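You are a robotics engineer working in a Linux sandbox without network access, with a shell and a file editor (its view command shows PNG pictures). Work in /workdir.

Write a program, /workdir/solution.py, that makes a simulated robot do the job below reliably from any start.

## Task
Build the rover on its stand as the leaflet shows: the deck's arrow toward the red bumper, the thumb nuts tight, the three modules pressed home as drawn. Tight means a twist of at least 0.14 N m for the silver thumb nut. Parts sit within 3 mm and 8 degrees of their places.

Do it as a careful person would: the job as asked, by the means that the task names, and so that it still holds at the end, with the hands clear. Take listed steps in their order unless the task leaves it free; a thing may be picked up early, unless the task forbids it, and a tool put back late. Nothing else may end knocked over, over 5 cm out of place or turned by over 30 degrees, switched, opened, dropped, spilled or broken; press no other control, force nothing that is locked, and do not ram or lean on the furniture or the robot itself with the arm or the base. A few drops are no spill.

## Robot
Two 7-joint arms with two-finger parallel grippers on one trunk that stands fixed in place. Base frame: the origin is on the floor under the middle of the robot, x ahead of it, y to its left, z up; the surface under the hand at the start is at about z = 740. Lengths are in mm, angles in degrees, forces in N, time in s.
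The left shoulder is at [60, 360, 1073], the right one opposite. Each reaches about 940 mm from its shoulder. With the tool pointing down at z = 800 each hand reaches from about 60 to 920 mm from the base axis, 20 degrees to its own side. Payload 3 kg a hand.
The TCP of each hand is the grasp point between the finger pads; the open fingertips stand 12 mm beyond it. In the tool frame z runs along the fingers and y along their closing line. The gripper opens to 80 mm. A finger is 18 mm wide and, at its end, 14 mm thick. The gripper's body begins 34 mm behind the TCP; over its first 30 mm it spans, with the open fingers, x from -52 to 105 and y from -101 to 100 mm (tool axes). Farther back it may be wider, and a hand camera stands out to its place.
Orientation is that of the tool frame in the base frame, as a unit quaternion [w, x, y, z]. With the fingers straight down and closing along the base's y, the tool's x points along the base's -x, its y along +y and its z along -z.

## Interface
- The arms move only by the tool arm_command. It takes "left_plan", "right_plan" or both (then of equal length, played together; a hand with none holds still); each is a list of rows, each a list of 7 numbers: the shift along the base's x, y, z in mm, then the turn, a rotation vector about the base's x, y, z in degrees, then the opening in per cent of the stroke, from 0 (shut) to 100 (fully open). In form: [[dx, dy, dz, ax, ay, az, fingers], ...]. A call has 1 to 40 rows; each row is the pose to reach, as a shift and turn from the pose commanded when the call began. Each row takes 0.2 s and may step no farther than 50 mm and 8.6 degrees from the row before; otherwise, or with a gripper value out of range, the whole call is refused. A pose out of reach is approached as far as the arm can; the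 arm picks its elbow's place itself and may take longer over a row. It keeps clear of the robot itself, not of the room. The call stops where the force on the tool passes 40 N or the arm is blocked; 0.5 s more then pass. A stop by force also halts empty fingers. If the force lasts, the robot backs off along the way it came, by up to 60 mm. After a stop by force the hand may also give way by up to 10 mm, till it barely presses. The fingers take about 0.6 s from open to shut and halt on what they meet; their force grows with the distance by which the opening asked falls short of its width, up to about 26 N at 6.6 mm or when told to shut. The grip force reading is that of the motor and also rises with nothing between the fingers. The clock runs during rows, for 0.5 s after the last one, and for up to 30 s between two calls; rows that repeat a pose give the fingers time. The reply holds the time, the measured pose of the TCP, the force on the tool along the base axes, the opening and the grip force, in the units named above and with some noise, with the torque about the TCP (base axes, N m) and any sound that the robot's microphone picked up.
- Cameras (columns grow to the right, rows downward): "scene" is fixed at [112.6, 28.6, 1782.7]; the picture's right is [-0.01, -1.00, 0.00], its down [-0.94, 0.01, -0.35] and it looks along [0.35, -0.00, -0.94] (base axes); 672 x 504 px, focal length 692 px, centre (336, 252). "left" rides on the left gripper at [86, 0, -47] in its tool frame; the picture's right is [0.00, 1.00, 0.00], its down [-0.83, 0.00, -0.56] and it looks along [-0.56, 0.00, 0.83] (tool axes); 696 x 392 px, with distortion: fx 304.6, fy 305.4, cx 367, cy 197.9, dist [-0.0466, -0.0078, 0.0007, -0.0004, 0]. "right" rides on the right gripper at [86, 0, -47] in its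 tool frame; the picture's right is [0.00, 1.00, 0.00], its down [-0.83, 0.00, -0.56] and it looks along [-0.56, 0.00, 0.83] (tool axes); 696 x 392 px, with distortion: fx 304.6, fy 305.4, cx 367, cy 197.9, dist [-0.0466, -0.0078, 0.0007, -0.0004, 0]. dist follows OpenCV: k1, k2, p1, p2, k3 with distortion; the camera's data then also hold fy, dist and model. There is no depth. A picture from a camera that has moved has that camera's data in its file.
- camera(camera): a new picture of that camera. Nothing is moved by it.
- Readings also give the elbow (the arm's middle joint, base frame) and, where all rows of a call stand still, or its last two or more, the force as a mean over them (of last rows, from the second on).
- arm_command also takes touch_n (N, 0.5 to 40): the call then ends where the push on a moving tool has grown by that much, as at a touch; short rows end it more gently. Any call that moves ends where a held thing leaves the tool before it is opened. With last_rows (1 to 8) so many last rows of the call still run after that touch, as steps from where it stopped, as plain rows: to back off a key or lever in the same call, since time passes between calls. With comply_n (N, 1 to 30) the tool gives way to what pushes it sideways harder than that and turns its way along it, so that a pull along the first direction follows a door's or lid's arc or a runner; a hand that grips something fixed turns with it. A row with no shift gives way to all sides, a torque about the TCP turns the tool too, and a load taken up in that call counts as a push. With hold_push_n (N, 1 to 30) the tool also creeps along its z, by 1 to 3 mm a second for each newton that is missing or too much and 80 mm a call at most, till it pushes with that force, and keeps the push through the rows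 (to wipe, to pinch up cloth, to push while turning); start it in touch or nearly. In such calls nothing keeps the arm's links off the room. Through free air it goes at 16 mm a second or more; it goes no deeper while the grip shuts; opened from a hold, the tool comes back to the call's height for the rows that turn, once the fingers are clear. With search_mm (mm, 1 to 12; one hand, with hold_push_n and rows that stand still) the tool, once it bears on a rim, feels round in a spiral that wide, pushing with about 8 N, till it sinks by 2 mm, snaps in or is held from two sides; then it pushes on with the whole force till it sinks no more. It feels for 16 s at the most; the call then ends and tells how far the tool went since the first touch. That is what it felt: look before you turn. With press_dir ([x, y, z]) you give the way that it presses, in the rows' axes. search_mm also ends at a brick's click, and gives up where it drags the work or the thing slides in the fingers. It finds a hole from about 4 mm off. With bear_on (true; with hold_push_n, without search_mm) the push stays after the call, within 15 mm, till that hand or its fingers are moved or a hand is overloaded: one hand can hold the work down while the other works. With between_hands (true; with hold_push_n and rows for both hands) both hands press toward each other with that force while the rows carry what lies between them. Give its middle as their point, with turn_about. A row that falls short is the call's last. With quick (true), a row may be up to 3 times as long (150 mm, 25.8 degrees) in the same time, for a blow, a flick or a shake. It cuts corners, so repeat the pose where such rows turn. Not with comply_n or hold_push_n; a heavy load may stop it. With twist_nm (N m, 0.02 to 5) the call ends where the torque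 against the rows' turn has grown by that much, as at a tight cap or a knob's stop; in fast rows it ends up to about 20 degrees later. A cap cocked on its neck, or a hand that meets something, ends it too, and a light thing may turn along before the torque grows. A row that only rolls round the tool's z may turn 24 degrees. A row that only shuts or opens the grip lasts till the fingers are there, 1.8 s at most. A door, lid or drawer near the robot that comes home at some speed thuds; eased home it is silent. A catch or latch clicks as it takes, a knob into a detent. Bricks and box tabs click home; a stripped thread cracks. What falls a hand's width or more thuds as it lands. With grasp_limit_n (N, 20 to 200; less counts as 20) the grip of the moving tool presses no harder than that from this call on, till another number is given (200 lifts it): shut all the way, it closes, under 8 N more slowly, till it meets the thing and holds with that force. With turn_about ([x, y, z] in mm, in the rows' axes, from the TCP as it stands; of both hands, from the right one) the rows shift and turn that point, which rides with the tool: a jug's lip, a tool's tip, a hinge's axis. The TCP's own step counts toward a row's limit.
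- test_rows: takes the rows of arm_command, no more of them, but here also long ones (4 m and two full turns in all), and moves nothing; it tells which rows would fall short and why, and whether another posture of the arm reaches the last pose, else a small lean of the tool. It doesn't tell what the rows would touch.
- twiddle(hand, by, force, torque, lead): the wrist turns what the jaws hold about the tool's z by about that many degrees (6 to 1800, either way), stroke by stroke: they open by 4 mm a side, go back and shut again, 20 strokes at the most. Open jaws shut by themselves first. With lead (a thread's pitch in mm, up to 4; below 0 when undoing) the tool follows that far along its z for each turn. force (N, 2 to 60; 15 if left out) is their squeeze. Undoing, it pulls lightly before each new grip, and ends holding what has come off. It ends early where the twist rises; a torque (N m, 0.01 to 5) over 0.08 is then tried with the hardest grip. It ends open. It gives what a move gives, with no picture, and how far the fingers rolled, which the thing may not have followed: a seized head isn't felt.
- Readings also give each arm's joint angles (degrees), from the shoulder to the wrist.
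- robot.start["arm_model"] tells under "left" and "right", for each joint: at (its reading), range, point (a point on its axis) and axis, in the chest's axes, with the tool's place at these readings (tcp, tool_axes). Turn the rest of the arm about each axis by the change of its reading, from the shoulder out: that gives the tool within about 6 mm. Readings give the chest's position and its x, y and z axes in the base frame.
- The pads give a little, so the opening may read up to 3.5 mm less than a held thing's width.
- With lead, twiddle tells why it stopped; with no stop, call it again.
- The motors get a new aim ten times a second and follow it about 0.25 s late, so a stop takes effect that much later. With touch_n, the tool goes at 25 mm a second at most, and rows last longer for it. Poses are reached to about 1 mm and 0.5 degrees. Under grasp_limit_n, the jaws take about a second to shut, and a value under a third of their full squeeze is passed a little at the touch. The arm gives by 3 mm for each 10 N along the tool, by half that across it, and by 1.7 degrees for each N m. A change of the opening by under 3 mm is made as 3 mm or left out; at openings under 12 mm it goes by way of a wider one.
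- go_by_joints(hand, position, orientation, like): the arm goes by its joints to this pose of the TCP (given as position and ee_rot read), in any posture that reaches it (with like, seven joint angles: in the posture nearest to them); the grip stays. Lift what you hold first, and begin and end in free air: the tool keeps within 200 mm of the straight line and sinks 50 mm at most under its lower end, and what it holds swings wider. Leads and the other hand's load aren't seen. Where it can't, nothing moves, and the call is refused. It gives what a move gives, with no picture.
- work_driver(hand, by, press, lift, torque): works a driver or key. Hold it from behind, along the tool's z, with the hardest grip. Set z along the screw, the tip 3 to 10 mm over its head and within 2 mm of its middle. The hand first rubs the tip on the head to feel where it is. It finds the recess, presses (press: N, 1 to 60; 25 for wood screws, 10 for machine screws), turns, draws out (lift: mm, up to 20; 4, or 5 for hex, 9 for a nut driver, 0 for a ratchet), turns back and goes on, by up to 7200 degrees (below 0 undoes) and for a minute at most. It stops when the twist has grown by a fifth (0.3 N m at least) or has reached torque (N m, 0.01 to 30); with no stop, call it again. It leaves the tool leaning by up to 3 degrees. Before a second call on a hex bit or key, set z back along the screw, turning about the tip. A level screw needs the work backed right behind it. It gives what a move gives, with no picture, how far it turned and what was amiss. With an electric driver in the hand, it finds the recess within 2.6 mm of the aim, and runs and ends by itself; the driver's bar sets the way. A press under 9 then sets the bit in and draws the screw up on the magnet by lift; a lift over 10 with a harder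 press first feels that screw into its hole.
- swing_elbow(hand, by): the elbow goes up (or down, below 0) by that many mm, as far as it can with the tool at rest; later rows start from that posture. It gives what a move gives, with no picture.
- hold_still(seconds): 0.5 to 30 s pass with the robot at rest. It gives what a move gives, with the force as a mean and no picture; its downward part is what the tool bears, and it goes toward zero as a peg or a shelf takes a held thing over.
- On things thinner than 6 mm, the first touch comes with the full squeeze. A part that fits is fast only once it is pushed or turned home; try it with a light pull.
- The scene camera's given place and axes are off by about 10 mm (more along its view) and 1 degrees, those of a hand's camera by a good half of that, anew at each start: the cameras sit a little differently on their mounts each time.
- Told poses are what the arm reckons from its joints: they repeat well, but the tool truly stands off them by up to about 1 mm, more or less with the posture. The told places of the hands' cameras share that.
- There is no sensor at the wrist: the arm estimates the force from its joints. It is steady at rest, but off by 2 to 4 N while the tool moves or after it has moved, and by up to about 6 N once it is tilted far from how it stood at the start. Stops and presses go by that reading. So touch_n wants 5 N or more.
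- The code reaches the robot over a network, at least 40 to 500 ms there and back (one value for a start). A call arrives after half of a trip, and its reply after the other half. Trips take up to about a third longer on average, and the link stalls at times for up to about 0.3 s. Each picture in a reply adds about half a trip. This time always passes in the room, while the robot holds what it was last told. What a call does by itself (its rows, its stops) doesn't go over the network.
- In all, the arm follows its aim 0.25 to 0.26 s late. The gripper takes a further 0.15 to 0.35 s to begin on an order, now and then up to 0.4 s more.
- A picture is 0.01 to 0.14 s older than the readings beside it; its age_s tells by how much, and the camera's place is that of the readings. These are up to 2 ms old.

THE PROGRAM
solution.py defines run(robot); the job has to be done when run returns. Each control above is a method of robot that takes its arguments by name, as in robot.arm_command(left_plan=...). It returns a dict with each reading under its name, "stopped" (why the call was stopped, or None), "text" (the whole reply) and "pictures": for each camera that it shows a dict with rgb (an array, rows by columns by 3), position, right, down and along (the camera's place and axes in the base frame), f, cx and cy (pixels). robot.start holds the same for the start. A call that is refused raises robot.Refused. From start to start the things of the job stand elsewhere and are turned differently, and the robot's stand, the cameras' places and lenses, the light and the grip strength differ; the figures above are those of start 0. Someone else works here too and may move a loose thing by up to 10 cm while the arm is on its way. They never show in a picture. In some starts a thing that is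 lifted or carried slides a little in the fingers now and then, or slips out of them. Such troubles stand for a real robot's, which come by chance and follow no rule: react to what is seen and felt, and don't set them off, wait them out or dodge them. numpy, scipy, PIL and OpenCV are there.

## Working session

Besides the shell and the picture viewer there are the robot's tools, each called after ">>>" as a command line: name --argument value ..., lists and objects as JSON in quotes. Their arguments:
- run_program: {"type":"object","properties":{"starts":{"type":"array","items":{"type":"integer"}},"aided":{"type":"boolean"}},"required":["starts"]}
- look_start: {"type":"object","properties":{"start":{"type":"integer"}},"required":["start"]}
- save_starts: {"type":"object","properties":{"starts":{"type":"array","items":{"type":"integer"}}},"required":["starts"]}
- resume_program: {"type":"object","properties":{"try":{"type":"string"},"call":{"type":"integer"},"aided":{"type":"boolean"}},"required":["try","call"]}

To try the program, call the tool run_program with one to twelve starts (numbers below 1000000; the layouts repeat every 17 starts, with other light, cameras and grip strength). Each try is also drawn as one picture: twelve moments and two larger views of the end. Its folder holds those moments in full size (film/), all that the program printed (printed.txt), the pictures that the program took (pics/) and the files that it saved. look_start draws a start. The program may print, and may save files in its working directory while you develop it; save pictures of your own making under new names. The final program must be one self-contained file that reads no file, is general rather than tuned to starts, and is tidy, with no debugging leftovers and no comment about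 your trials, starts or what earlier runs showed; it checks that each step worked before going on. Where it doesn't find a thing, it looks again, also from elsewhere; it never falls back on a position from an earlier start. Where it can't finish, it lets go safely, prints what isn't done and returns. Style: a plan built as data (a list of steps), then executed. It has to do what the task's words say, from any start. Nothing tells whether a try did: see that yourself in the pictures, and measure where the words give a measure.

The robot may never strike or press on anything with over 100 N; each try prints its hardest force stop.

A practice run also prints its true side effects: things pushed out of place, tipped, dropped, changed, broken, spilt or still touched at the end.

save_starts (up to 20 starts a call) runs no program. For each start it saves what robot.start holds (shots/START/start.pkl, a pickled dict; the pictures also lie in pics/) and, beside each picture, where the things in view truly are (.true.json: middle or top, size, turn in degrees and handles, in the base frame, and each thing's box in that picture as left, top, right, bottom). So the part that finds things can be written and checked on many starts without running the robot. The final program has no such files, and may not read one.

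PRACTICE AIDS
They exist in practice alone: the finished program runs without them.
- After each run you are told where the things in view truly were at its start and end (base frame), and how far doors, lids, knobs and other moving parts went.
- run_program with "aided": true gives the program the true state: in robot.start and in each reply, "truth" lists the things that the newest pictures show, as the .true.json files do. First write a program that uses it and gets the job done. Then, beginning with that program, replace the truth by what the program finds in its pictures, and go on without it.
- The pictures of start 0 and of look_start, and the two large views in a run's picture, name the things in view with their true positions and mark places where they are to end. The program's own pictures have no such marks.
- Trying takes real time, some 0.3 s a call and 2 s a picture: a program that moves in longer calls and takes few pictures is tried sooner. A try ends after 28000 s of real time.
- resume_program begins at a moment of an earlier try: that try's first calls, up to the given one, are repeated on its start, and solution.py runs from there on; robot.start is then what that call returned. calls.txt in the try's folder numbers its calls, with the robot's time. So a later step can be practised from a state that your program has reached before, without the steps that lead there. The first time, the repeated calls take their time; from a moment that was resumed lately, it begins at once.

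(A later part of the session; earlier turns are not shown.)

View /workdir/v/t.jpg

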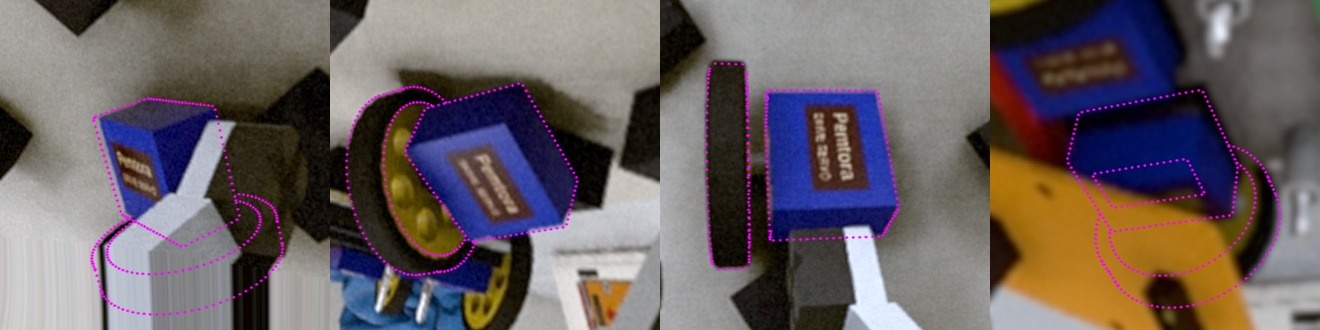

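```bash
cd /workdir/dev; wc -l src/*.py; cat src/e_find.py
```

```text
   267 src/a_geom.py
   152 src/b_kit.py
   187 src/c_view.py
    59 src/d_fit.py
   382 src/e_find.py
   212 src/f_arm.py
   327 src/g_plan.py
   129 src/h_scene.py
   243 src/i_hands.py
   518 src/j_job.py
  2476 total


# ---------------------------------------------------------------- finding parts

RANDOM = np.random.default_rng(0)
PATCH, MAT_BRIGHTNESS = 96, 115
Patch = namedtuple("Patch", "view camera gains doubled shown")
Finding = namedtuple("Finding", "score share kind pose")


def aimed_patch(view, spot, radius, others):
    """A small picture aimed at a spot: what speaks for each paint, and for edges, beyond what known bodies explain."""
    far, axes = length(spot - view.eye), view.pose[:3, :3] @ turn_onto(Z, inward(view.pose, spot))
    focal, middle = 22 * far / radius, (PATCH - 1) / 2
    steps = (np.arange(PATCH) - middle) / focal
    rays = unit(np.dstack([*np.meshgrid(steps, steps), np.ones((PATCH, PATCH))])) @ axes.T
    uv = view.project(view.eye + far * rays)
    image = sample(blur(view.balanced, max(0.6, 0.5 * view.focal[0] / focal)), uv)
    depth, behind = (a.reshape(PATCH, PATCH) for a in cast(others, view.eye, rays.reshape(-1, 3)))
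    backed, shaded = (np.isfinite(s.cast(view.eye, rays.reshape(-1, 3))[0]).reshape(PATCH, PATCH)
                      for s in (BENCH, SHADE))
    backed &= ~shaded | np.isfinite(depth)
    shown = view.shows(uv) & (depth > far - 0.3 * radius)
    maps = paints(image)
    gains = (maps - np.where(backed, np.take_along_axis(maps, behind[None], 0), 0.8)) * shown
    power, direction = slopes(image)
    known = cv2.morphologyEx(np.uint8(behind + np.isfinite(depth)), cv2.MORPH_GRADIENT, np.ones((3, 3))) > 0
    doubled = direction / (power + 3 * np.sqrt(power) + 2) * shown * np.where(known, 0.3, 1)
    camera = np.array([[focal, 0, middle], [0, focal, middle], Z]) @ inverse(pose(view.eye, axes))[:3]
    return Patch(view, camera, gains, doubled,
                 shown[PATCH // 2 - 12:PATCH // 2 + 12, PATCH // 2 - 12:PATCH // 2 + 12].mean())


def score_poses(kind, poses, patches, sigma):
    """How well the pictures speak for a part in each of these poses."""
    edges, tangents, faces, colours, drawn, telling = kind.sketches
    total = np.zeros(len(poses))
    for patch in patches:
        sight = np.einsum("nji,nj->ni", poses[:, :3, :3], patch.view.eye - poses[:, :3, 3]) - kind.shape.middle
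        k = np.argmax(sight @ SIGHTS.T, 1)
        camera = np.float32(patch.camera @ poses)
        e, f = (camera[..., :3] @ points[k] + camera[..., 3:] for points in (edges, faces))
        t = camera[..., :3] @ tangents[k]
        e, f = e[:, :2] / e[:, 2:], f[:, :2] / f[:, 2:]
        u, v = (t[:, :2] - e * t[:, 2:]).swapaxes(0, 1)
        met = nearest(blur(patch.doubled.real, sigma) + 1j * blur(patch.doubled.imag, sigma), e.swapaxes(1, 2))
        total += drawn[k] * np.mean((met.real * (v * v - u * u) - 2 * met.imag * u * v) / (u * u + v * v + 1e-6), 1)
        gains = np.array([blur(gain, sigma) for gain in patch.gains])
        total += telling[k] * nearest(gains, f.swapaxes(1, 2), colours[k]).mean(1)
    return total / (sum(patch.shown for patch in patches) + 0.1)


def best_views(views, spot, radius, others, count):
    """Near views of a spot that little hides, from directions as different as may be."""
    worth = []
    for view in views:
        probes = spot + 0.6 * radius * directions(14)
        bare = cast(others, view.eye, unit(probes - view.eye))[0] > length(spot - view.eye) - 0.3 * radius
        worth.append(ramp(np.mean(bare & view.shows(view.project(probes))), 0.3, 1) / length(spot - view.eye) ** 2)
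    worth, sights, chosen = np.array(worth), np.array([view.eye - spot for view in views]), []
    while len(chosen) < count and worth.max() > 0:
        chosen.append(worth.argmax())
        worth *= ramp(angle(sights, sights[chosen[-1]]), 1, 45)
    return [brightened(views[k], spot, radius, others) for k in chosen]


def brightened(view, spot, radius, others):
    """The view, made brighter as far as the surroundings of a spot lie in shade."""
    around = spot + np.concatenate([far * radius * turn(np.array(ROUND)) @ X for far in (1.2, 1.6)])
    if spot[2] < PLATE_TOP:
        around[:, 2] = BARE_BENCH.at(around)
        around = around[(around[:, 2] > -1) & np.isinf(cast(others, view.eye, unit(around - view.eye))[0])]
    uv, view = view.project(around), copy.copy(view)
    if view.shows(uv).sum() > 10:
        level = np.percentile(sample(view.balanced, uv[None, view.shows(uv)]).max(-1), 60)
        view.gain = view.gain * np.float32(np.clip(MAT_BRIGHTNESS / level, 1, 2.5))
    return view


def unlike(kind, a, b):
    """How far poses b are from pose a, in mm and degrees, where the part's symmetry is granted."""
    if not kind.round:
        turned = np.min([apart(a @ alike, b)[1] for alike in kind.alike], 0)
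    else:
        turned = np.min([angle(s * a[:3, 2], b[..., :3, 2]) for s in np.unique(np.rint(kind.alike[:, 2, 2]))], 0)
    return length(b[..., :3, 3] - a[:3, 3]), turned


def likest(kind, a, b):
    """Of the poses that look like b, the one that is nearest to a."""
    if kind.round:
        axis = max((s * b[:3, 2] for s in np.rint(kind.alike[:, 2, 2])), key=a[:3, 2].dot)
        return pose(b[:3, 3], turn_onto(a[:3, 2], axis) @ a[:3, :3])
    return min(b @ kind.alike, key=lambda other: apart(a, other)[1])


def shaken(kind, poses, mm, degrees):
    """Poses shifted, and turned about the part's middle, by chance."""
    six = RANDOM.normal(size=(len(poses), 6)) * np.repeat([mm, degrees], 3) * RANDOM.uniform(0.2, 1.2, (len(poses), 1))
    return poses @ pose(kind.shape.middle) @ pose(six[:, :3], turn(six[:, 3:])) @ pose(-kind.shape.middle)


def resting_poses(kind, spot, spread, relief, count=5000):
    """Poses in which a part may lie near a spot."""
    upright = np.array([turn_onto(rest, Z) for rest in kind.rests])
    tilts = RANDOM.normal(size=(count, 3)) * RANDOM.choice([0, 0, 12, 30], (count, 1))
    chosen = (len(upright) * RANDOM.random(count) ** 1.7).astype(int)
    axes = turn(RANDOM.uniform(0, 360, (count, 1)) * Z) @ turn(tilts) @ upright[chosen]
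    poses = pose(spot + RANDOM.normal(size=(count, 3)) * spread - axes @ kind.shape.middle, axes)
    corners = carried(poses, kind.corners)
    ground = np.where(RANDOM.random((count, 1)) < 0.5, relief.at(corners), BARE_BENCH.at(corners))
    return moved(poses, (np.maximum(ground, 0) - corners[..., 2]).max(1)[:, None] * Z)


def label_evidence(shape, where, views, others):
    """How plainly the pictures show a label on top of a part's body: above 0 with one, below 0 where it is bare."""
    points, _, _, colours = shape.faces(3)
    top = abs(points[:, 2] - shape.centre[0, 2] - shape.half[0, 2]) < 0.1
    points, zones, total = outward(where, points[top]), [colours[top] == paint for paint in shape.paint[:2]], 0
    for view in views:
        sights, uv = view.eye - points, view.project(points)
        pixels_per_mm = view.focal[0] * np.mean(unit(sights) @ where[:3, 2] / length(sights))
        seen = view.shows(uv) & (cast([(shape, where), *others], view.eye, unit(-sights))[0] > length(sights) - 1)
        if min(seen[zone].mean() for zone in zones) > 0.3:
            tint = paints(sample(view.rgb, uv[None]) * view.gain)[shape.paint[0], 0]
            border, label = (tint[seen & zone].mean() for zone in zones)
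            total += ramp(pixels_per_mm, 0.3, 1) * (border - 1.5 * label)
    return total


def label_up(kind, where, views, others):
    """A labelled part's pose, turned over where the pictures show the label on the other side."""
    if kind.shape not in (DRIVE, BATTERY):
        return where
    over = where @ pose(kind.shape.centre[0] * Z, turn(180 * Y))
    stays, turns = (label_evidence(kind.shape, at, views, others) for at in (where, over))
    return over if turns > stays + 0.15 else where


def search(kind, spot, guesses, views, others):
    """The pose of a part near a spot that the pictures speak most for."""
    radius = kind.shape.radius
    views = best_views(views, spot, min(radius, 40), others, 4)
    patches = [aimed_patch(view, spot, radius, others) for view in views]

    def leaders(poses, sigma, count):
        scores, kept = score_poses(kind, poses, patches, sigma), []
        poses = poses[np.argsort(-scores)[:20 * count]]
        while len(poses) and len(kept) < count:
            kept.append(poses[0])
            mm, degrees = unlike(kind, poses[0], poses)
            poses = poses[(mm > 0.25 * radius) | (degrees > 25)]
        return np.array(kept)

    def climb(poses, sigma, sizes):
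        for size in sizes:
            brood = shaken(kind, np.repeat(poses, 50, 0), size * radius, 90 * size)
            brood[::50] = poses
            scores = score_poses(kind, brood, patches, sigma).reshape(-1, 50)
            poses = brood[50 * np.arange(len(poses)) + scores.argmax(1)]
        return poses

    poses = leaders(climb(leaders(guesses, 1.8, 20), 1.2, (0.12, 0.09, 0.06)), 1, 4)
    if score_poses(kind, poses, patches, 0.6).max() < 0.3:
        return Finding(0, 0, kind, poses[0])
    over = (pose(kind.shape.middle) @ pose(axes=turn([180 * X, 180 * Y, 180 * Z, 90 * Z, -90 * Z]))
            @ pose(-kind.shape.middle))
    poses = leaders(climb(np.concatenate([poses, poses[0] @ over]), 0.7, (0.08, 0.06, 0.04, 0.03, 0.02)), 0.6, 3)
    fits = [fit(kind.shape, start, views, others, (2, 5), (2.5, 1.5)) for start in poses]
    scores = score_poses(kind, np.array([where for where, _ in fits]), patches, 0.6)
    return max((Finding(score, share, kind, where) for score, (where, share) in zip(scores, fits)),
               key=lambda finding: finding.score + 0.5 * finding.share)


def sunk(kind, where, others):
    """The share of a part that would lie deep within the bench or other bodies."""
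    points = outward(where, kind.skin)
    return np.any([shape.distance(inward(at, points)) < -2.5 for shape, at in [(BENCH, np.eye(4)), *others]], 0).mean()


def identify(spot, kinds, views, others, relief):
    """Which of these kinds of part lies at a spot, and how; None if none does."""
    patches = [aimed_patch(view, spot, 14, others) for view in best_views(views, spot, 14, others, 3)]
    if not patches:
        return None
    present = np.mean([np.maximum(patch.gains, 0).mean((1, 2)) for patch in patches], 0)
    findings = []
    for kind in kinds:
        tints = np.intersect1d(kind.shape.paint, (BLUE, YELLOW, GREEN, RED, ORANGE))
        if len(tints) and present[tints].sum() < 0.02:
            continue
        findings.append(search(kind, spot, resting_poses(kind, spot, 3 + 0.2 * kind.shape.radius, relief),
                               views, others))
        for _ in range(2):
            if findings[-1].score > 0.6 and findings[-1].share < 0.68 and not kind.round:
                middle = outward(findings[-1].pose, kind.shape.middle)
                findings.append(search(kind, middle, resting_poses(kind, middle, 2.5, relief), views, others))
        if findings[-1].score > 1 and findings[-1].share > 0.68 and not kind.round:
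            break
    findings = [finding for finding in findings if sunk(finding.kind, finding.pose, others) < 0.15]
    best = max(filter(credible, findings), key=merit, default=None)
    return best if best and max(finding.score for finding in findings) < best.score + 0.4 else None


def confirm(kind, where, views, others, doubt=(3, 6)):
    """The finding that comes of fitting a part where it is thought to be; None where no picture shows the place."""
    spot, radius = outward(where, kind.shape.middle), kind.shape.radius
    views = best_views(views, spot, min(radius, 30), others, 4)
    if not views:
        return None
    where, share = fit(kind.shape, where, views, others, doubt, (5, 2.5, 1.5))
    patches = [aimed_patch(view, spot, radius, others) for view in views]
    return Finding(score_poses(kind, where[None], patches, 0.6)[0], share, kind, where)


def fit_held(kind, held, view, others):
    """How a part sits in the fingers; as one picture tells little of depth, a shift or tilt needs good evidence."""
    slides = (0, 2, -2, 4, -4, 6, 8)
    fits = [fit(kind.shape, moved(held, far * Z), [view], others, (0.2, 0.5, 1, 0.4, 0.6, 0.4), (5, 3, 2))
            for far in slides]
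    firm, share = fits[np.argmax([share - 0.03 * (abs(at - held)[2, 3] + bool(far))
                                  for far, (at, share) in zip(slides, fits)])]
    free, better = fit(kind.shape, firm, [view], others, (3, 0.5, 3, 3, 10, 0.5), (16, 11, 7, 4, 3, 2))
    deeper = abs(length(free[:3, 3] - view.eye) - length(firm[:3, 3] - view.eye))
    doubt = 0.07 + 0.045 * min(deeper, 4) + kind.round * min(0.03 + 0.015 * apart(firm, free)[1], 0.15)
    return free if better > share + doubt else firm


def merit(finding):
    return finding.share + 0.3 * finding.score


def plausible(finding):
    """Whether a finding is good enough where just that part is expected."""
    return finding.score > 0.1 and finding.share > 0.5


def credible(finding):
    """Whether a finding is good enough by itself."""
    pale, plain_to_see = finding.kind.shape.paint[0] <= METAL, finding.score > 0.7 and not finding.kind.round
    least = 0.34 - 0.12 * ramp(finding.share, 0.72, 0.82) if pale else 0.62
    return finding.score > least and finding.share > (0.5 if plain_to_see else 0.62)


class Relief:
    """The workplace in cells of a millimetre, and the tool poses that have come to grief in it.

    Its layers hold the top of each cell, and the floor and the negative ceiling of the space under an overhang.
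    """

    ORIGIN, SIZE = np.array([-600, -250]), (1300, 620)

    def __init__(self, layers=None, shunned=()):
        self.layers = layers or [np.full(self.SIZE[::-1], -200, np.float32)] * 3
        self.shunned = shunned

    def at(self, points, layer=0):
        return nearest(self.layers[layer], points[..., :2] - self.ORIGIN)

    @cached_property
    def wider(self):
        """The relief with everything in it widened, by each of several margins."""
        reliefs, layers, reached = {}, self.layers, 0
        for margin in (1, 2, 4, 6, 10, 15):
            layers, reached = [grow(layer, margin - reached) for layer in layers[:3 if margin < 6 else 1]], margin
            reliefs[margin] = Relief(layers)
        return reliefs

    def plus(self, bodies):
        tops, floors, ceilings = (layer.copy() for layer in self.layers)
        for shape, where in bodies:
            corners = outward(where, list(itertools.product(*zip(shape.low, shape.high))))[:, :2] - self.ORIGIN
            (left, near), (right, far) = np.clip([corners.min(0), corners.max(0) + 2], 0, self.SIZE).astype(int)
            rows, cols = (grid.ravel() for grid in np.mgrid[near:far, left:right])
            for k in range(0, len(rows), 20000):
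                cells, hits = (rows[k:k + 20000], cols[k:k + 20000]), []
                for eye in np.r_[corners.mean(0) + self.ORIGIN, 0] + np.outer((1e6, -1e6), Z):
                    rays = unit(np.c_[np.transpose(cells[::-1]) + self.ORIGIN, 0 * cells[0]] - eye)
                    hits.append(eye[2] + rays[:, 2] * cast([(shape, where)], eye, rays)[0])
                top, bottom = hits
                aloft = bottom > floors[cells] + 12
                tops[cells] = np.maximum(tops[cells], top)
                floors[cells] = np.maximum(floors[cells], np.where(aloft & (top > MAT_TOP + 1), -np.inf, top))
                ceilings[cells] = np.maximum(ceilings[cells], np.where(top > floors[cells] + 1, 3 - bottom, -np.inf))
        return Relief([tops, floors, ceilings], self.shunned)


BARE_BENCH = Relief().plus([(BENCH, np.eye(4))])


def plainest(grid, odd):
    """The points of a grid at which the oddness has a peak, the highest first."""
    peaks = (odd == ndimage.maximum_filter(odd, (7, 7, 9))) & (odd > 0.4)
    return list(grid[peaks][np.argsort(-odd[peaks])])


def odd_spots(views, bodies, centre, radius):
    """Places, the plainest first, where the pictures agree on something that the known bodies don't explain."""
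    low, high = TABLE.centre - TABLE.half + (30, 3, 0), TABLE.centre + TABLE.half - (40, 230, 0)
    low, high = np.maximum(low, centre - radius), np.minimum(high, centre + radius)
    if (high - low)[:2].min() < 10:
        return []
    grid = np.stack(np.meshgrid(np.arange(low[0], high[0], 4), np.arange(low[1], high[1], 4), (5, 13, 22, 32)), -1)
    ground = BARE_BENCH.plus(bodies).at(grid)
    grid[..., 2] += np.where(ndimage.minimum_filter(ground, (7, 7, 1)) > 20,
                             np.minimum(ground, 80), BARE_BENCH.at(grid))
    votes, weights = 0, 0.3
    for view in views:
        uv = view.project(grid)
        weight = (view.shows(uv) * (1 - nearest(view.cover(bodies, 5), uv))
                  * np.minimum(250 / length(grid - view.eye), 1.1) ** 4)
        votes, weights = votes + weight * nearest(view.busy, uv / 2), weights + weight
    odd = ndimage.gaussian_filter(votes / weights, (1.2, 1.2, 0))
    return plainest(grid, odd + 0.5 * ndimage.gaussian_filter(odd, (3, 3, 0)))


def foreign_looks(view, points, bodies):
    """For points over known bodies: whether a view shows them, and how much paints and edges there don't belong."""
    uv, image, lines = view.project(points), blur(view.balanced, 0.7), np.zeros(view.rgb.shape[:2], np.uint8)
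    for shape, where in bodies:
        edges = outward(where, shape.edges[0][outline(shape, where, view.eye, bodies)[0]])
        cols, rows = np.clip(np.rint(view.project(edges)), 0, view.size - 1).astype(int).T
        lines[rows, cols] = 1
    other_edges = blur(ramp(np.sqrt(slopes(image)[0]), 3, 10) * (1 - grow(lines, 3)), 2)
    depth, behind = cast(bodies, view.eye, unit(points - view.eye))
    return (view.shows(uv) & (depth > length(points - view.eye)),
            np.isin(behind, (PALE, ORANGE)) * nearest(other_edges, uv) + 1 - nearest(paints(image), uv, behind))


def perched_spots(views, bodies):
    """Like odd_spots, but on top of the chassis, of the deck and of what stands on them."""
    grid = np.stack(np.meshgrid(np.arange(-130.0, 370, 3), np.arange(-66, 70, 3), (6, 13, 24)), -1)
    ground = ndimage.minimum_filter(BARE_BENCH.plus(bodies).at(grid), (3, 3, 1))
    grid[..., 2] += ground
    points, votes, weights, odd = grid[ground > 20], 0, 0.3, np.zeros(ground.shape)
    for view in views:
        shown, foreign = foreign_looks(view, points, bodies)
        weight = shown * np.minimum(250 / length(points - view.eye), 1.1) ** 4
        votes, weights = votes + weight * foreign, weights + weight
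    odd[ground > 20] = votes / weights
    return plainest(grid, ndimage.gaussian_filter(odd, (1.3, 1.3, 0)))


def locate_leaflet(views, points):
    """The slanted board behind the mat: its plane from the points seen on it, its ends from their brightness."""
    points = points[(points[:, 1] > 130) & (points[:, 2] > 8) & (abs(points[:, 0]) < 450)]
    most, board = 12, None
    for yaw, slope in itertools.product(np.arange(-20, 20.1, 0.25), range(35, 76, 5)):
        axes = turn(yaw * Z) @ turn(slope * X)
        local = points @ axes
        level = np.median(local[:, 2]) if len(points) else 0
        flat = ramp(abs(local[:, 2] - level), 2.5, 0.5)
        if flat.sum() > most:
            middle = np.percentile(local[flat > 0, 0], (2, 98)).mean(), 160 - level / np.tan(np.radians(slope)), level
            most, board = flat.sum(), pose(axes @ middle, axes)
    if board is None:
        return []
    strip = outward(board, np.dstack(np.meshgrid(np.arange(-300, 300), np.arange(-150, -70, 2), 0)))
    total, count = 0, 1e-3
    for view in views:
        uv = view.project(strip)
        total, count = total + view.shows(uv) * sample(view.balanced, uv).mean(2), count + view.shows(uv)
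    rise = np.gradient(ndimage.gaussian_filter1d((total / count).mean(0), 1.5))
    return [(LEAFLET,
             board @ pose((np.argmax(rise[:-LEAFLET_WIDTH] - rise[LEAFLET_WIDTH:]) + LEAFLET_WIDTH / 2 - 300) * X))]


def locate_clutter(views):
    """Large coloured things that lie on the table beside the mat."""
    cell = 10
    low, high = TABLE.centre - TABLE.half, TABLE.centre + TABLE.half
    grid = np.dstack(np.meshgrid(np.arange(low[0], high[0], cell), np.arange(low[1], 400, cell), 15.0))
    votes, count = 0, 0.1
    for view in views:
        uv = view.project(grid)
        colours = sample(view.balanced, uv)
        votes, count = votes + view.shows(uv) * (colours.min(2) < 0.55 * colours.max(2)), count + view.shows(uv)
    labels, _ = ndimage.label((votes / count > 0.6) & (BARE_BENCH.at(grid) < 1))
    large = (labels > 0) & (np.bincount(labels.ravel())[labels] > 120)
    strips = [grid[run][:, 0] for run in ndimage.find_objects(ndimage.label(large, [(0, 1, 0)] * 3)[0])]
    solids = [box(MIXED, (2 * cell, cell * (len(strip) + 1), 50), strip.mean(0)) for strip in strips]
    return [(Shape(solids, step=20), np.eye(4))] if solids else []
```

```bash
cd /workdir/dev; cat src/b_kit.py; cat replay.py; cat t_label.py
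```

```text
# ---------------------------------------------------------------- the kit
# The kit's frame lies on the table under the middle of the chassis: x toward the bumper, z up.

TABLE_HEIGHT, WALL, LEAFLET_WIDTH = 740, 660, 420
MAT_TOP, PLATE_TOP, DECK_TOP, STAND_END = 8, 42, 69, 65
CORNERS = [(-1, 1), (1, 1), (-1, -1), (1, -1)]
STUDS = [(40 * a, 36 * b) for a, b in CORNERS]
POCKETS = [(84 * a, 26 * b) for a, b in CORNERS]
BLOCKS = [(x, y) for x in (-280, -190) for y in (17.5, -92.5)]
HOLDERS = [(222, -95, 32), (285, -95, 47), (342, -95, 21.6)]
DECK_ON_RAILS = (255, 20, 23)

TABLE, MAT = box(PALE, (1220, 700, 30), (50, 137, -15)), box(PALE, (780, 280, MAT_TOP), (0, -55, MAT_TOP / 2))
BENCH = Shape([TABLE, MAT], step=6)
SHADE = Shape([box(DARK, (256, 128, 1), (0, 0, MAT_TOP))])
LEAFLET = Shape([box(MIXED, (LEAFLET_WIDTH + 10, 324, 6), (0, 3, -3))], step=10)
CHASSIS = Shape(
    [box(PALE, (232, 92, 3), (0, 0, 40.5)), box(RED, (10, 79, 9), (120, 0, PLATE_TOP))]
    + [wall for x, y in POCKETS for wall in walls(DARK, (41.1, 35.1), 2, 6.2, (x, y, PLATE_TOP))]
    + walls(DARK, (37.1, 71.1), 2, 6.2, (0, 0, PLATE_TOP))
    + [rod(METAL, 4.5, 38, (x, y, PLATE_TOP + 19)) for x, y in STUDS], step=3)
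BOARD = Shape(
    [box(DARK, (2 * STAND_END, 70, 31), (0, 0, 23.5)), box(YELLOW, (85, 14, 0.1), (328, -183, MAT_TOP))]
    + [box(DARK, (35.8, 29.8, 22), (x, y, MAT_TOP + 11)) for x, y in BLOCKS]
    + [rod(DARK, 4.2, 6, (10 + 45 * k, -100, MAT_TOP + 3)) for k in range(4)]
    + [wall for x, y, long in HOLDERS for wall in walls(DARK, (6.2, long - 6), 3, 10, (x, y, MAT_TOP))], step=3)
FIXTURES = Shape(CHASSIS.solids + BOARD.solids, step=3)
RAILS = Shape([box(DARK, (9.8, 69.7, 12), (x, 20, MAT_TOP + 6)) for x in (195, 315)], step=3)

DRIVE = Shape([box(BLUE, (40, 34, 20), (0, 0, -0.7)), box(MIXED, (30, 16, 0.1), (0, -2, 9.3)),
               rod(DARK, 59.2, 9.6, (0, 28, 0), 1), rod(YELLOW, 49.2, 10, (0, 28, 0), 1)])
BATTERY = Shape([box(GREEN, (36, 70, 19), (0, 0, 0))] + [box(WHITE, (14.1, 60.2, 0.1), (x, 0, 9.5)) for x in (-8, 8)])
SPACER = Shape([rod(WHITE, 12.1, 23.8, (0, 0, 0)), rod(DARK, 5.4, 23.9, (0, 0, 0))], step=1.2)
NUT = Shape([rod(METAL, 21.4, 9, (0, 0, 1.5)), rod(METAL, 12.5, 3, (0, 0, -4.5)), rod(DARK, 5.4, 12.1, (0, 0, 0))],
            step=1.5)
DECK = Shape([box(ORANGE, (199.4, 85.6, 3), (0, 0, -1.5)), box(DARK, (19.5, 21.5, 29.6), (0, 0, 14.8)),
              box(DARK, (9, 18.6, 39), (0, 0, 19.5)), box(DARK, (9, 44, 9), (80, 0, 4.5)),
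              box(DARK, (9, 28.8, 9), (-78, 0, 4.5))] + [rod(MIXED, 6, 0.1, (x, y, 0)) for x, y in STUDS], step=3)
DRIVER = Shape([box(RED, (34, 40, 0.1), (0, 0, 0)), box(PALE, (34, 40, 1.5), (0, 0, -0.8)),
                box(RED, (34, 40, 0.1), (0, 0, -1.6)), box(DARK, (5.5, 25, 8), (0, 0, -5.6)),
                box(DARK, (15.6, 15.6, 9), (0, 3.1, 4.5))] + [rod(METAL, 6, 6.8, (x, -9, 3.4)) for x in (-12.5, 12.5)])
CONTROLLER = Shape([box(DARK, (21, 51, 1.3), (0, 0, -0.65)), box(DARK, (5.5, 40.4, 8), (0, 0, -5.3)),
                    box(METAL, (7.6, 5.6, 2.6), (0, 25.1, 1.3)), box(METAL, (3.8, 3, 0.8), (4, -9.2, 0.4)),
                    box(METAL, (13, 2.2, 0.1), (0, -14.2, 0)), box(METAL, (16, 3, 0.1), (0, 23.8, 0))]
                   + [box(METAL, (3.6, 4.3, 1.2), (x, 13.8, 0.6)) for x in (-4.1, 4.1)]
                   + [box(METAL, (2.4, 50, 0.6), (x, 0, 0.3)) for x in (-9.3, 9.3)], step=1.5)
SONAR = Shape([box(WHITE, (11.6, 46, 22), (0, 0, 0)), box(DARK, (5.5, 14.6, 8), (2, 0, -15))]
              + [rod(METAL, 16, 7, (9.3, y, 0), 0) for y in (-13, 13)]
              + [rod(DARK, 13, 0.1, (12.8, y, 0), 0) for y in (-13, 13)])

STROKE, FINGERTIP = 80, 12.5
FINGER = Shape([box(DARK, (wide, thick, front - back), (0, thick / 2, (front + back) / 2)) for wide, thick, back, front
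                in ((18, 14, -5.5, FINGERTIP), (20, 18, -12, -5.5), (21, 22, -18, -12), (21, 26, -34, -18))])
PALM = Shape([box(WHITE, (40, 202, 30), (0, 0, -49)), box(WHITE, (62, 204, 42), (0, 0, -85)),
              box(WHITE, (26, 30, 38), (-40, 0, -63)), box(DARK, (37, 44, 34), (88.5, 0, -66)),
              box(DARK, (56, 30, 30), (54, 0, -83)), rod(WHITE, 120, 130, (0, 0, -171))])


def finger_poses(opening):
    """Where the two fingers are in the tool frame."""
    return [pose(opening / 2 * Y), pose(-opening / 2 * Y, turn(180 * Z))]


# Two opposite faces that the jaws can hold: their middle, the size of the box that they bound, the axis
# across them, and how much less this grip is liked than the best one.
Grip = namedtuple("Grip", "centre size axis cost", defaults=[0])
Grasps = namedtuple("Grasps", "tools widths costs families")


class Kind:
    """A sort of part: how it looks, where jaws hold it, which ways up it can rest, and which turns leave it alike."""

    def __init__(self, name, count, shape, grips, steady_rests, other_rests=(), alike=(0 * Z,)):
        self.name, self.count, self.shape, self.grips = name, count, shape, grips
        self.steady_rests, self.rests = unit(steady_rests), unit([steady_rests[0], *other_rests, *steady_rests[1:]])
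        self.alike, self.round = pose(axes=turn(np.array(alike))), len(alike) > 2
        self.skin = np.concatenate(shape.rims)
        self.corners = self.skin[np.unique(np.argmax(self.skin @ directions(80).T, 0))]

    @cached_property
    def sketches(self):
        """For each direction of sight: edge points, their tangents, face points, their paints, and both weights."""
        shape, rows = self.shape, []
        points, normals, areas, colours = shape.faces(shape.step)
        for sight in SIGHTS:
            eye = shape.middle + 200 * sight
            shown = outline(shape, np.eye(4), eye)[0]
            drawn = length(np.cross(shape.edges[1][shown], sight))
            bare = shape.cast(eye, unit(points - eye))[0] > length(points - eye) - 0.05
            telling = bare * areas * abs(normals @ sight) * np.where(colours > METAL, 1, 0.12)
            e, f = (np.searchsorted(np.cumsum(w), (np.arange(48) + 0.5) / 48 * w.sum()) for w in (drawn, telling))
            rows.append((shape.edges[0][shown[e]].T, shape.edges[1][shown[e]].T, points[f].T, colours[f],
                         drawn.sum(), telling.sum()))
        edges, tangents, faces, colours, drawn, telling = map(np.array, zip(*rows))
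        return *map(np.float32, (edges, tangents, faces)), colours, drawn / drawn.mean(), telling / telling.mean()

    @cached_property
    def grasps(self):
        """Tool poses in the part's frame at which the pads hold it well and nothing else of the hand meets it."""
        found = []
        for grip in self.grips:
            across, half = np.eye(3)[grip.axis], np.array(grip.size) / 2 * (np.arange(3) != grip.axis)
            face = np.array(list(itertools.product(*(h * spaced(h, 1.5) for h in half))))
            width, step = grip.size[grip.axis], np.clip(half.max() / 5, 1.5, 4)
            shifts = np.array([(a * step, 0, b)
                               for a in range(-5, 6) for b in np.arange(-half.max() - 12, 4, 0.7 * step)])
            for degrees in np.arange(0, 360, 7.5):
                along = turn(degrees * across) @ np.roll(across, 1)
                axes = np.c_[np.cross(across, along), across, along]
                pads = face @ axes - shifts[:, None]
                depth = np.minimum(9 - abs(pads[..., 0]), np.minimum(FINGERTIP - 0.5 - pads[..., 2], pads[..., 2] + 7))
                hold = np.minimum(ramp(depth, 0, 2.5).sum(1) / np.sum(length(face) < 7.5), 1)
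                kept, hold = shifts[hold > 0.33], hold[hold > 0.33]
                skin = (self.skin[::2] - grip.centre) @ axes - kept[:, None]
                beside = np.maximum(abs(skin[..., 0]) - 10, skin[..., 2] - FINGERTIP)
                room = np.minimum(np.where(abs(skin[..., 1]) > width / 2 + 0.3, beside, 9), skin[..., 2] + 33).min(1)
                lever = (self.shape.middle - grip.centre) @ axes - kept - 4 * Z
                costs = (grip.cost + 3 * (1 - hold) ** 2 + 0.03 * abs(lever[:, 0]) + 0.01 * abs(lever[:, 2])
                         + ramp(room, 5, 1))
                tools, costs = pose(grip.centre + kept @ axes.T, axes)[room > 2], costs[room > 2]
                for flip in (0,) if self.round else (0, 180):
                    found.append((tools @ pose(axes=turn(flip * Z)), width + 0 * costs, costs, len(found) + 0 * costs))
        return Grasps(*(np.concatenate(column) for column in zip(*found)))


SIGHTS = directions(160)
ROUND = [a * Z for a in range(0, 360, 15)]
KINDS = {kind.name: kind for kind in [
    Kind("deck", 1, DECK, [Grip((0, 0, 18), (19.5, 21.5, 22), 1), Grip((0, 0, 18), (19.5, 21.5, 22), 0, 0.3)], [Z]),
    Kind("wheel drive", 4, DRIVE,
         [Grip((0, 0, -0.7), (40, 34, 20), 0), Grip((0, 0, -0.7), (40, 34, 20), 2, 0.3)]
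         + [Grip((x, 28, z), (14, 10, 14), 1, 1.0) for x, _, z in turn(np.outer(range(0, 360, 45), Y)) @ (21 * X)]
         + [Grip((0, 28, 0), (59.2, 10, 0), 0, 1.5), Grip((0, 28, 0), (0, 10, 59.2), 2, 1.5)],
         [(0, 0.44, 0.9), Y, -Y, (0.97, 0.24, 0), (-0.97, 0.24, 0), (0, 0.42, -0.91)]),
    Kind("battery", 1, BATTERY, [Grip((0, 0, 0), (36, 70, 19), 0), Grip((0, 0, 0), (36, 70, 19), 2, 0.3),
                                 Grip((0, 0, 0), (36, 70, 19), 1, 1)], [Z, X, -X, -Z, Y, -Y], [], [0 * Z, 180 * Z]),
    Kind("motor driver", 1, DRIVER, [Grip((0, 0, -0.8), (34, 40, 0), 0), Grip((0, 0, -0.8), (34, 40, 0), 1, 0.1),
                                     Grip((0, 3.1, 4.5), (15.6, 15.6, 9), 1, 0.6)],
         [Z, (0.5, 0, 0.87), (-0.5, 0, 0.87), -Z]),
    Kind("controller", 1, CONTROLLER, [Grip((0, 0, -0.6), (21, 51, 0), 0), Grip((0, 1.2, 0), (8, 53.4, 0), 1, 1.5),
                                       Grip((0, 0, -5.3), (5.5, 40.4, 8), 1, 1)],
         [Z, (1, 0, 1), (-1, 0, 1), -Z]),
    Kind("range sensor", 1, SONAR, [Grip((0, 0, 0), (12, 46, 22), 1), Grip((3.5, 0, 0), (18.6, 16, 10), 0, 1),
                                    Grip((2, 0, -4), (5.5, 14.6, 30), 2, 1)], [X, Y, -Y, -X, -Z], [Z]),
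    Kind("thumb nut", 4, NUT, [Grip((0, 0, 1.5), (0, 21.4, 9), 1), Grip((0, 0, 0), (9, 9, 12), 2, 0.5)],
         [Z, X, -Z], [], ROUND),
    Kind("spacer", 4, SPACER,
         [Grip((0, 0, 0), (0, 12, 24), 1), Grip((0, 0, 0), (8, 8, 24), 2, 0.5), Grip((3.5, 0, 0), (4, 4, 24), 2, 4)],
         [Z, X], [], ROUND + [turn(half / 2) @ (180 * X) for half in ROUND]),
]}
"""rebuild(run) -> Builder calibrated from a final-build run's own pictures; B.v(n, opening) gives a View"""
from lib import *
import json
def rebuild(r):
    d=rundir(r)+'/pics/'; names={int(f.split('_')[0]):f[:-4] for f in os.listdir(d) if f.endswith('.png') and not f.startswith('000')}
    ns=sorted(names); B=restore('31/269',min(int(os.path.basename(f)[2:-4]) for f in glob.glob(rundir('31/269')+'/ck*.pkl') if int(os.path.basename(f)[2:-4])>50))
    def v(n,opening=80):
        arm=[a for a in B.arms if a.side in names[n]][0]; p=json.load(open(d+names[n]+'.json')); p['rgb']=cv2.imread(d+names[n]+'.png')[...,::-1].copy()
        w=View(p,arm.mount,opening).placed(arm.frame,arm.correction); w.n=n; return w
    todo=list(ns)
    for a in B.arms: a.swing=lambda *x:True; a.look=lambda:v(todo.pop(0)); a.correction=np.eye(4)
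    def sweep(arm):
        out=[]
        while arm.side in names[todo[0]] and len(out)<12: out.append(v(todo.pop(0)))
        return out
    B.sweep=sweep; B.find_kit(); B.v,B.ns=v,ns
    return B
def target(v,z=10):
    ray=v.pose[:3,:3]@unit(np.array([0,-0.1,1])); return (v.eye+ray*(z-v.eye[2])/ray[2])[:2].round().astype(int).tolist()
def keep(B,name):
    pickle.dump(([(a.frame,a.correction) for a in B.arms],[([tuple(x) for x in s.solids],s.step,p) for s,p in B.scene.fixed[2:]],[(t.kind.name,t.pose) for t in B.scene.things]),open(f'cache/{name}.pkl','wb'))
from lib import *
from multiprocessing import Pool
import collections
F=[(FIXTURES,np.eye(4))]
def one(r):
    ns=viewnums(r); out=[]
    for n in ns[26:260:4]:
        v=getview(r,n); bodies=[(KINDS[k].shape,p) for k,p in v.things]
        if any(t[2]=='deck' for t in v.d['things']): break
        for k,(name,p) in enumerate(v.things):
            if name in('wheel drive','battery') and k!=v.d['load']:
                s=KINDS[name].shape; o=F+bodies[:k]+bodies[k+1:]
                if not v.shows(v.project(p[None,:3,3]))[0]: continue
                a=label_evidence(s,p,[v],o); b=label_evidence(s,p@pose(s.centre[0]*Z,turn(180*Y)),[v],o)
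                if a or b: out.append((r,n,name,bool(v.d['things'][k][2]),round(float(a),2),round(float(b),2),p[:3,3].round().tolist()))
    return out
rs=[os.path.basename(d)[1:3]+'/'+d.split('start')[1] for d in sorted(glob.glob('/workdir/runs/0[23]*')) if len(glob.glob(d+'/views/*'))>60 and os.path.basename(d)[:3] in('026','027','031')]
with Pool(2) as P: R=sum(P.map(one,rs),[])
pickle.dump(R,open('cache/label.pkl','wb'))
for name in('wheel drive','battery'):
  for seated in(True,False):
    x=[q for q in R if q[2]==name and q[3]==seated]; d=np.array([q[4]-q[5] for q in x])
    print(name,seated,len(x),np.percentile(d,(0,1,5,25,50,75,100)),'neg',np.sum(d<-0.15))
bad=[q for q in R if q[4]-q[5]<-0.1]; print(len(bad)); [print(q) for q in bad[:40]]
```

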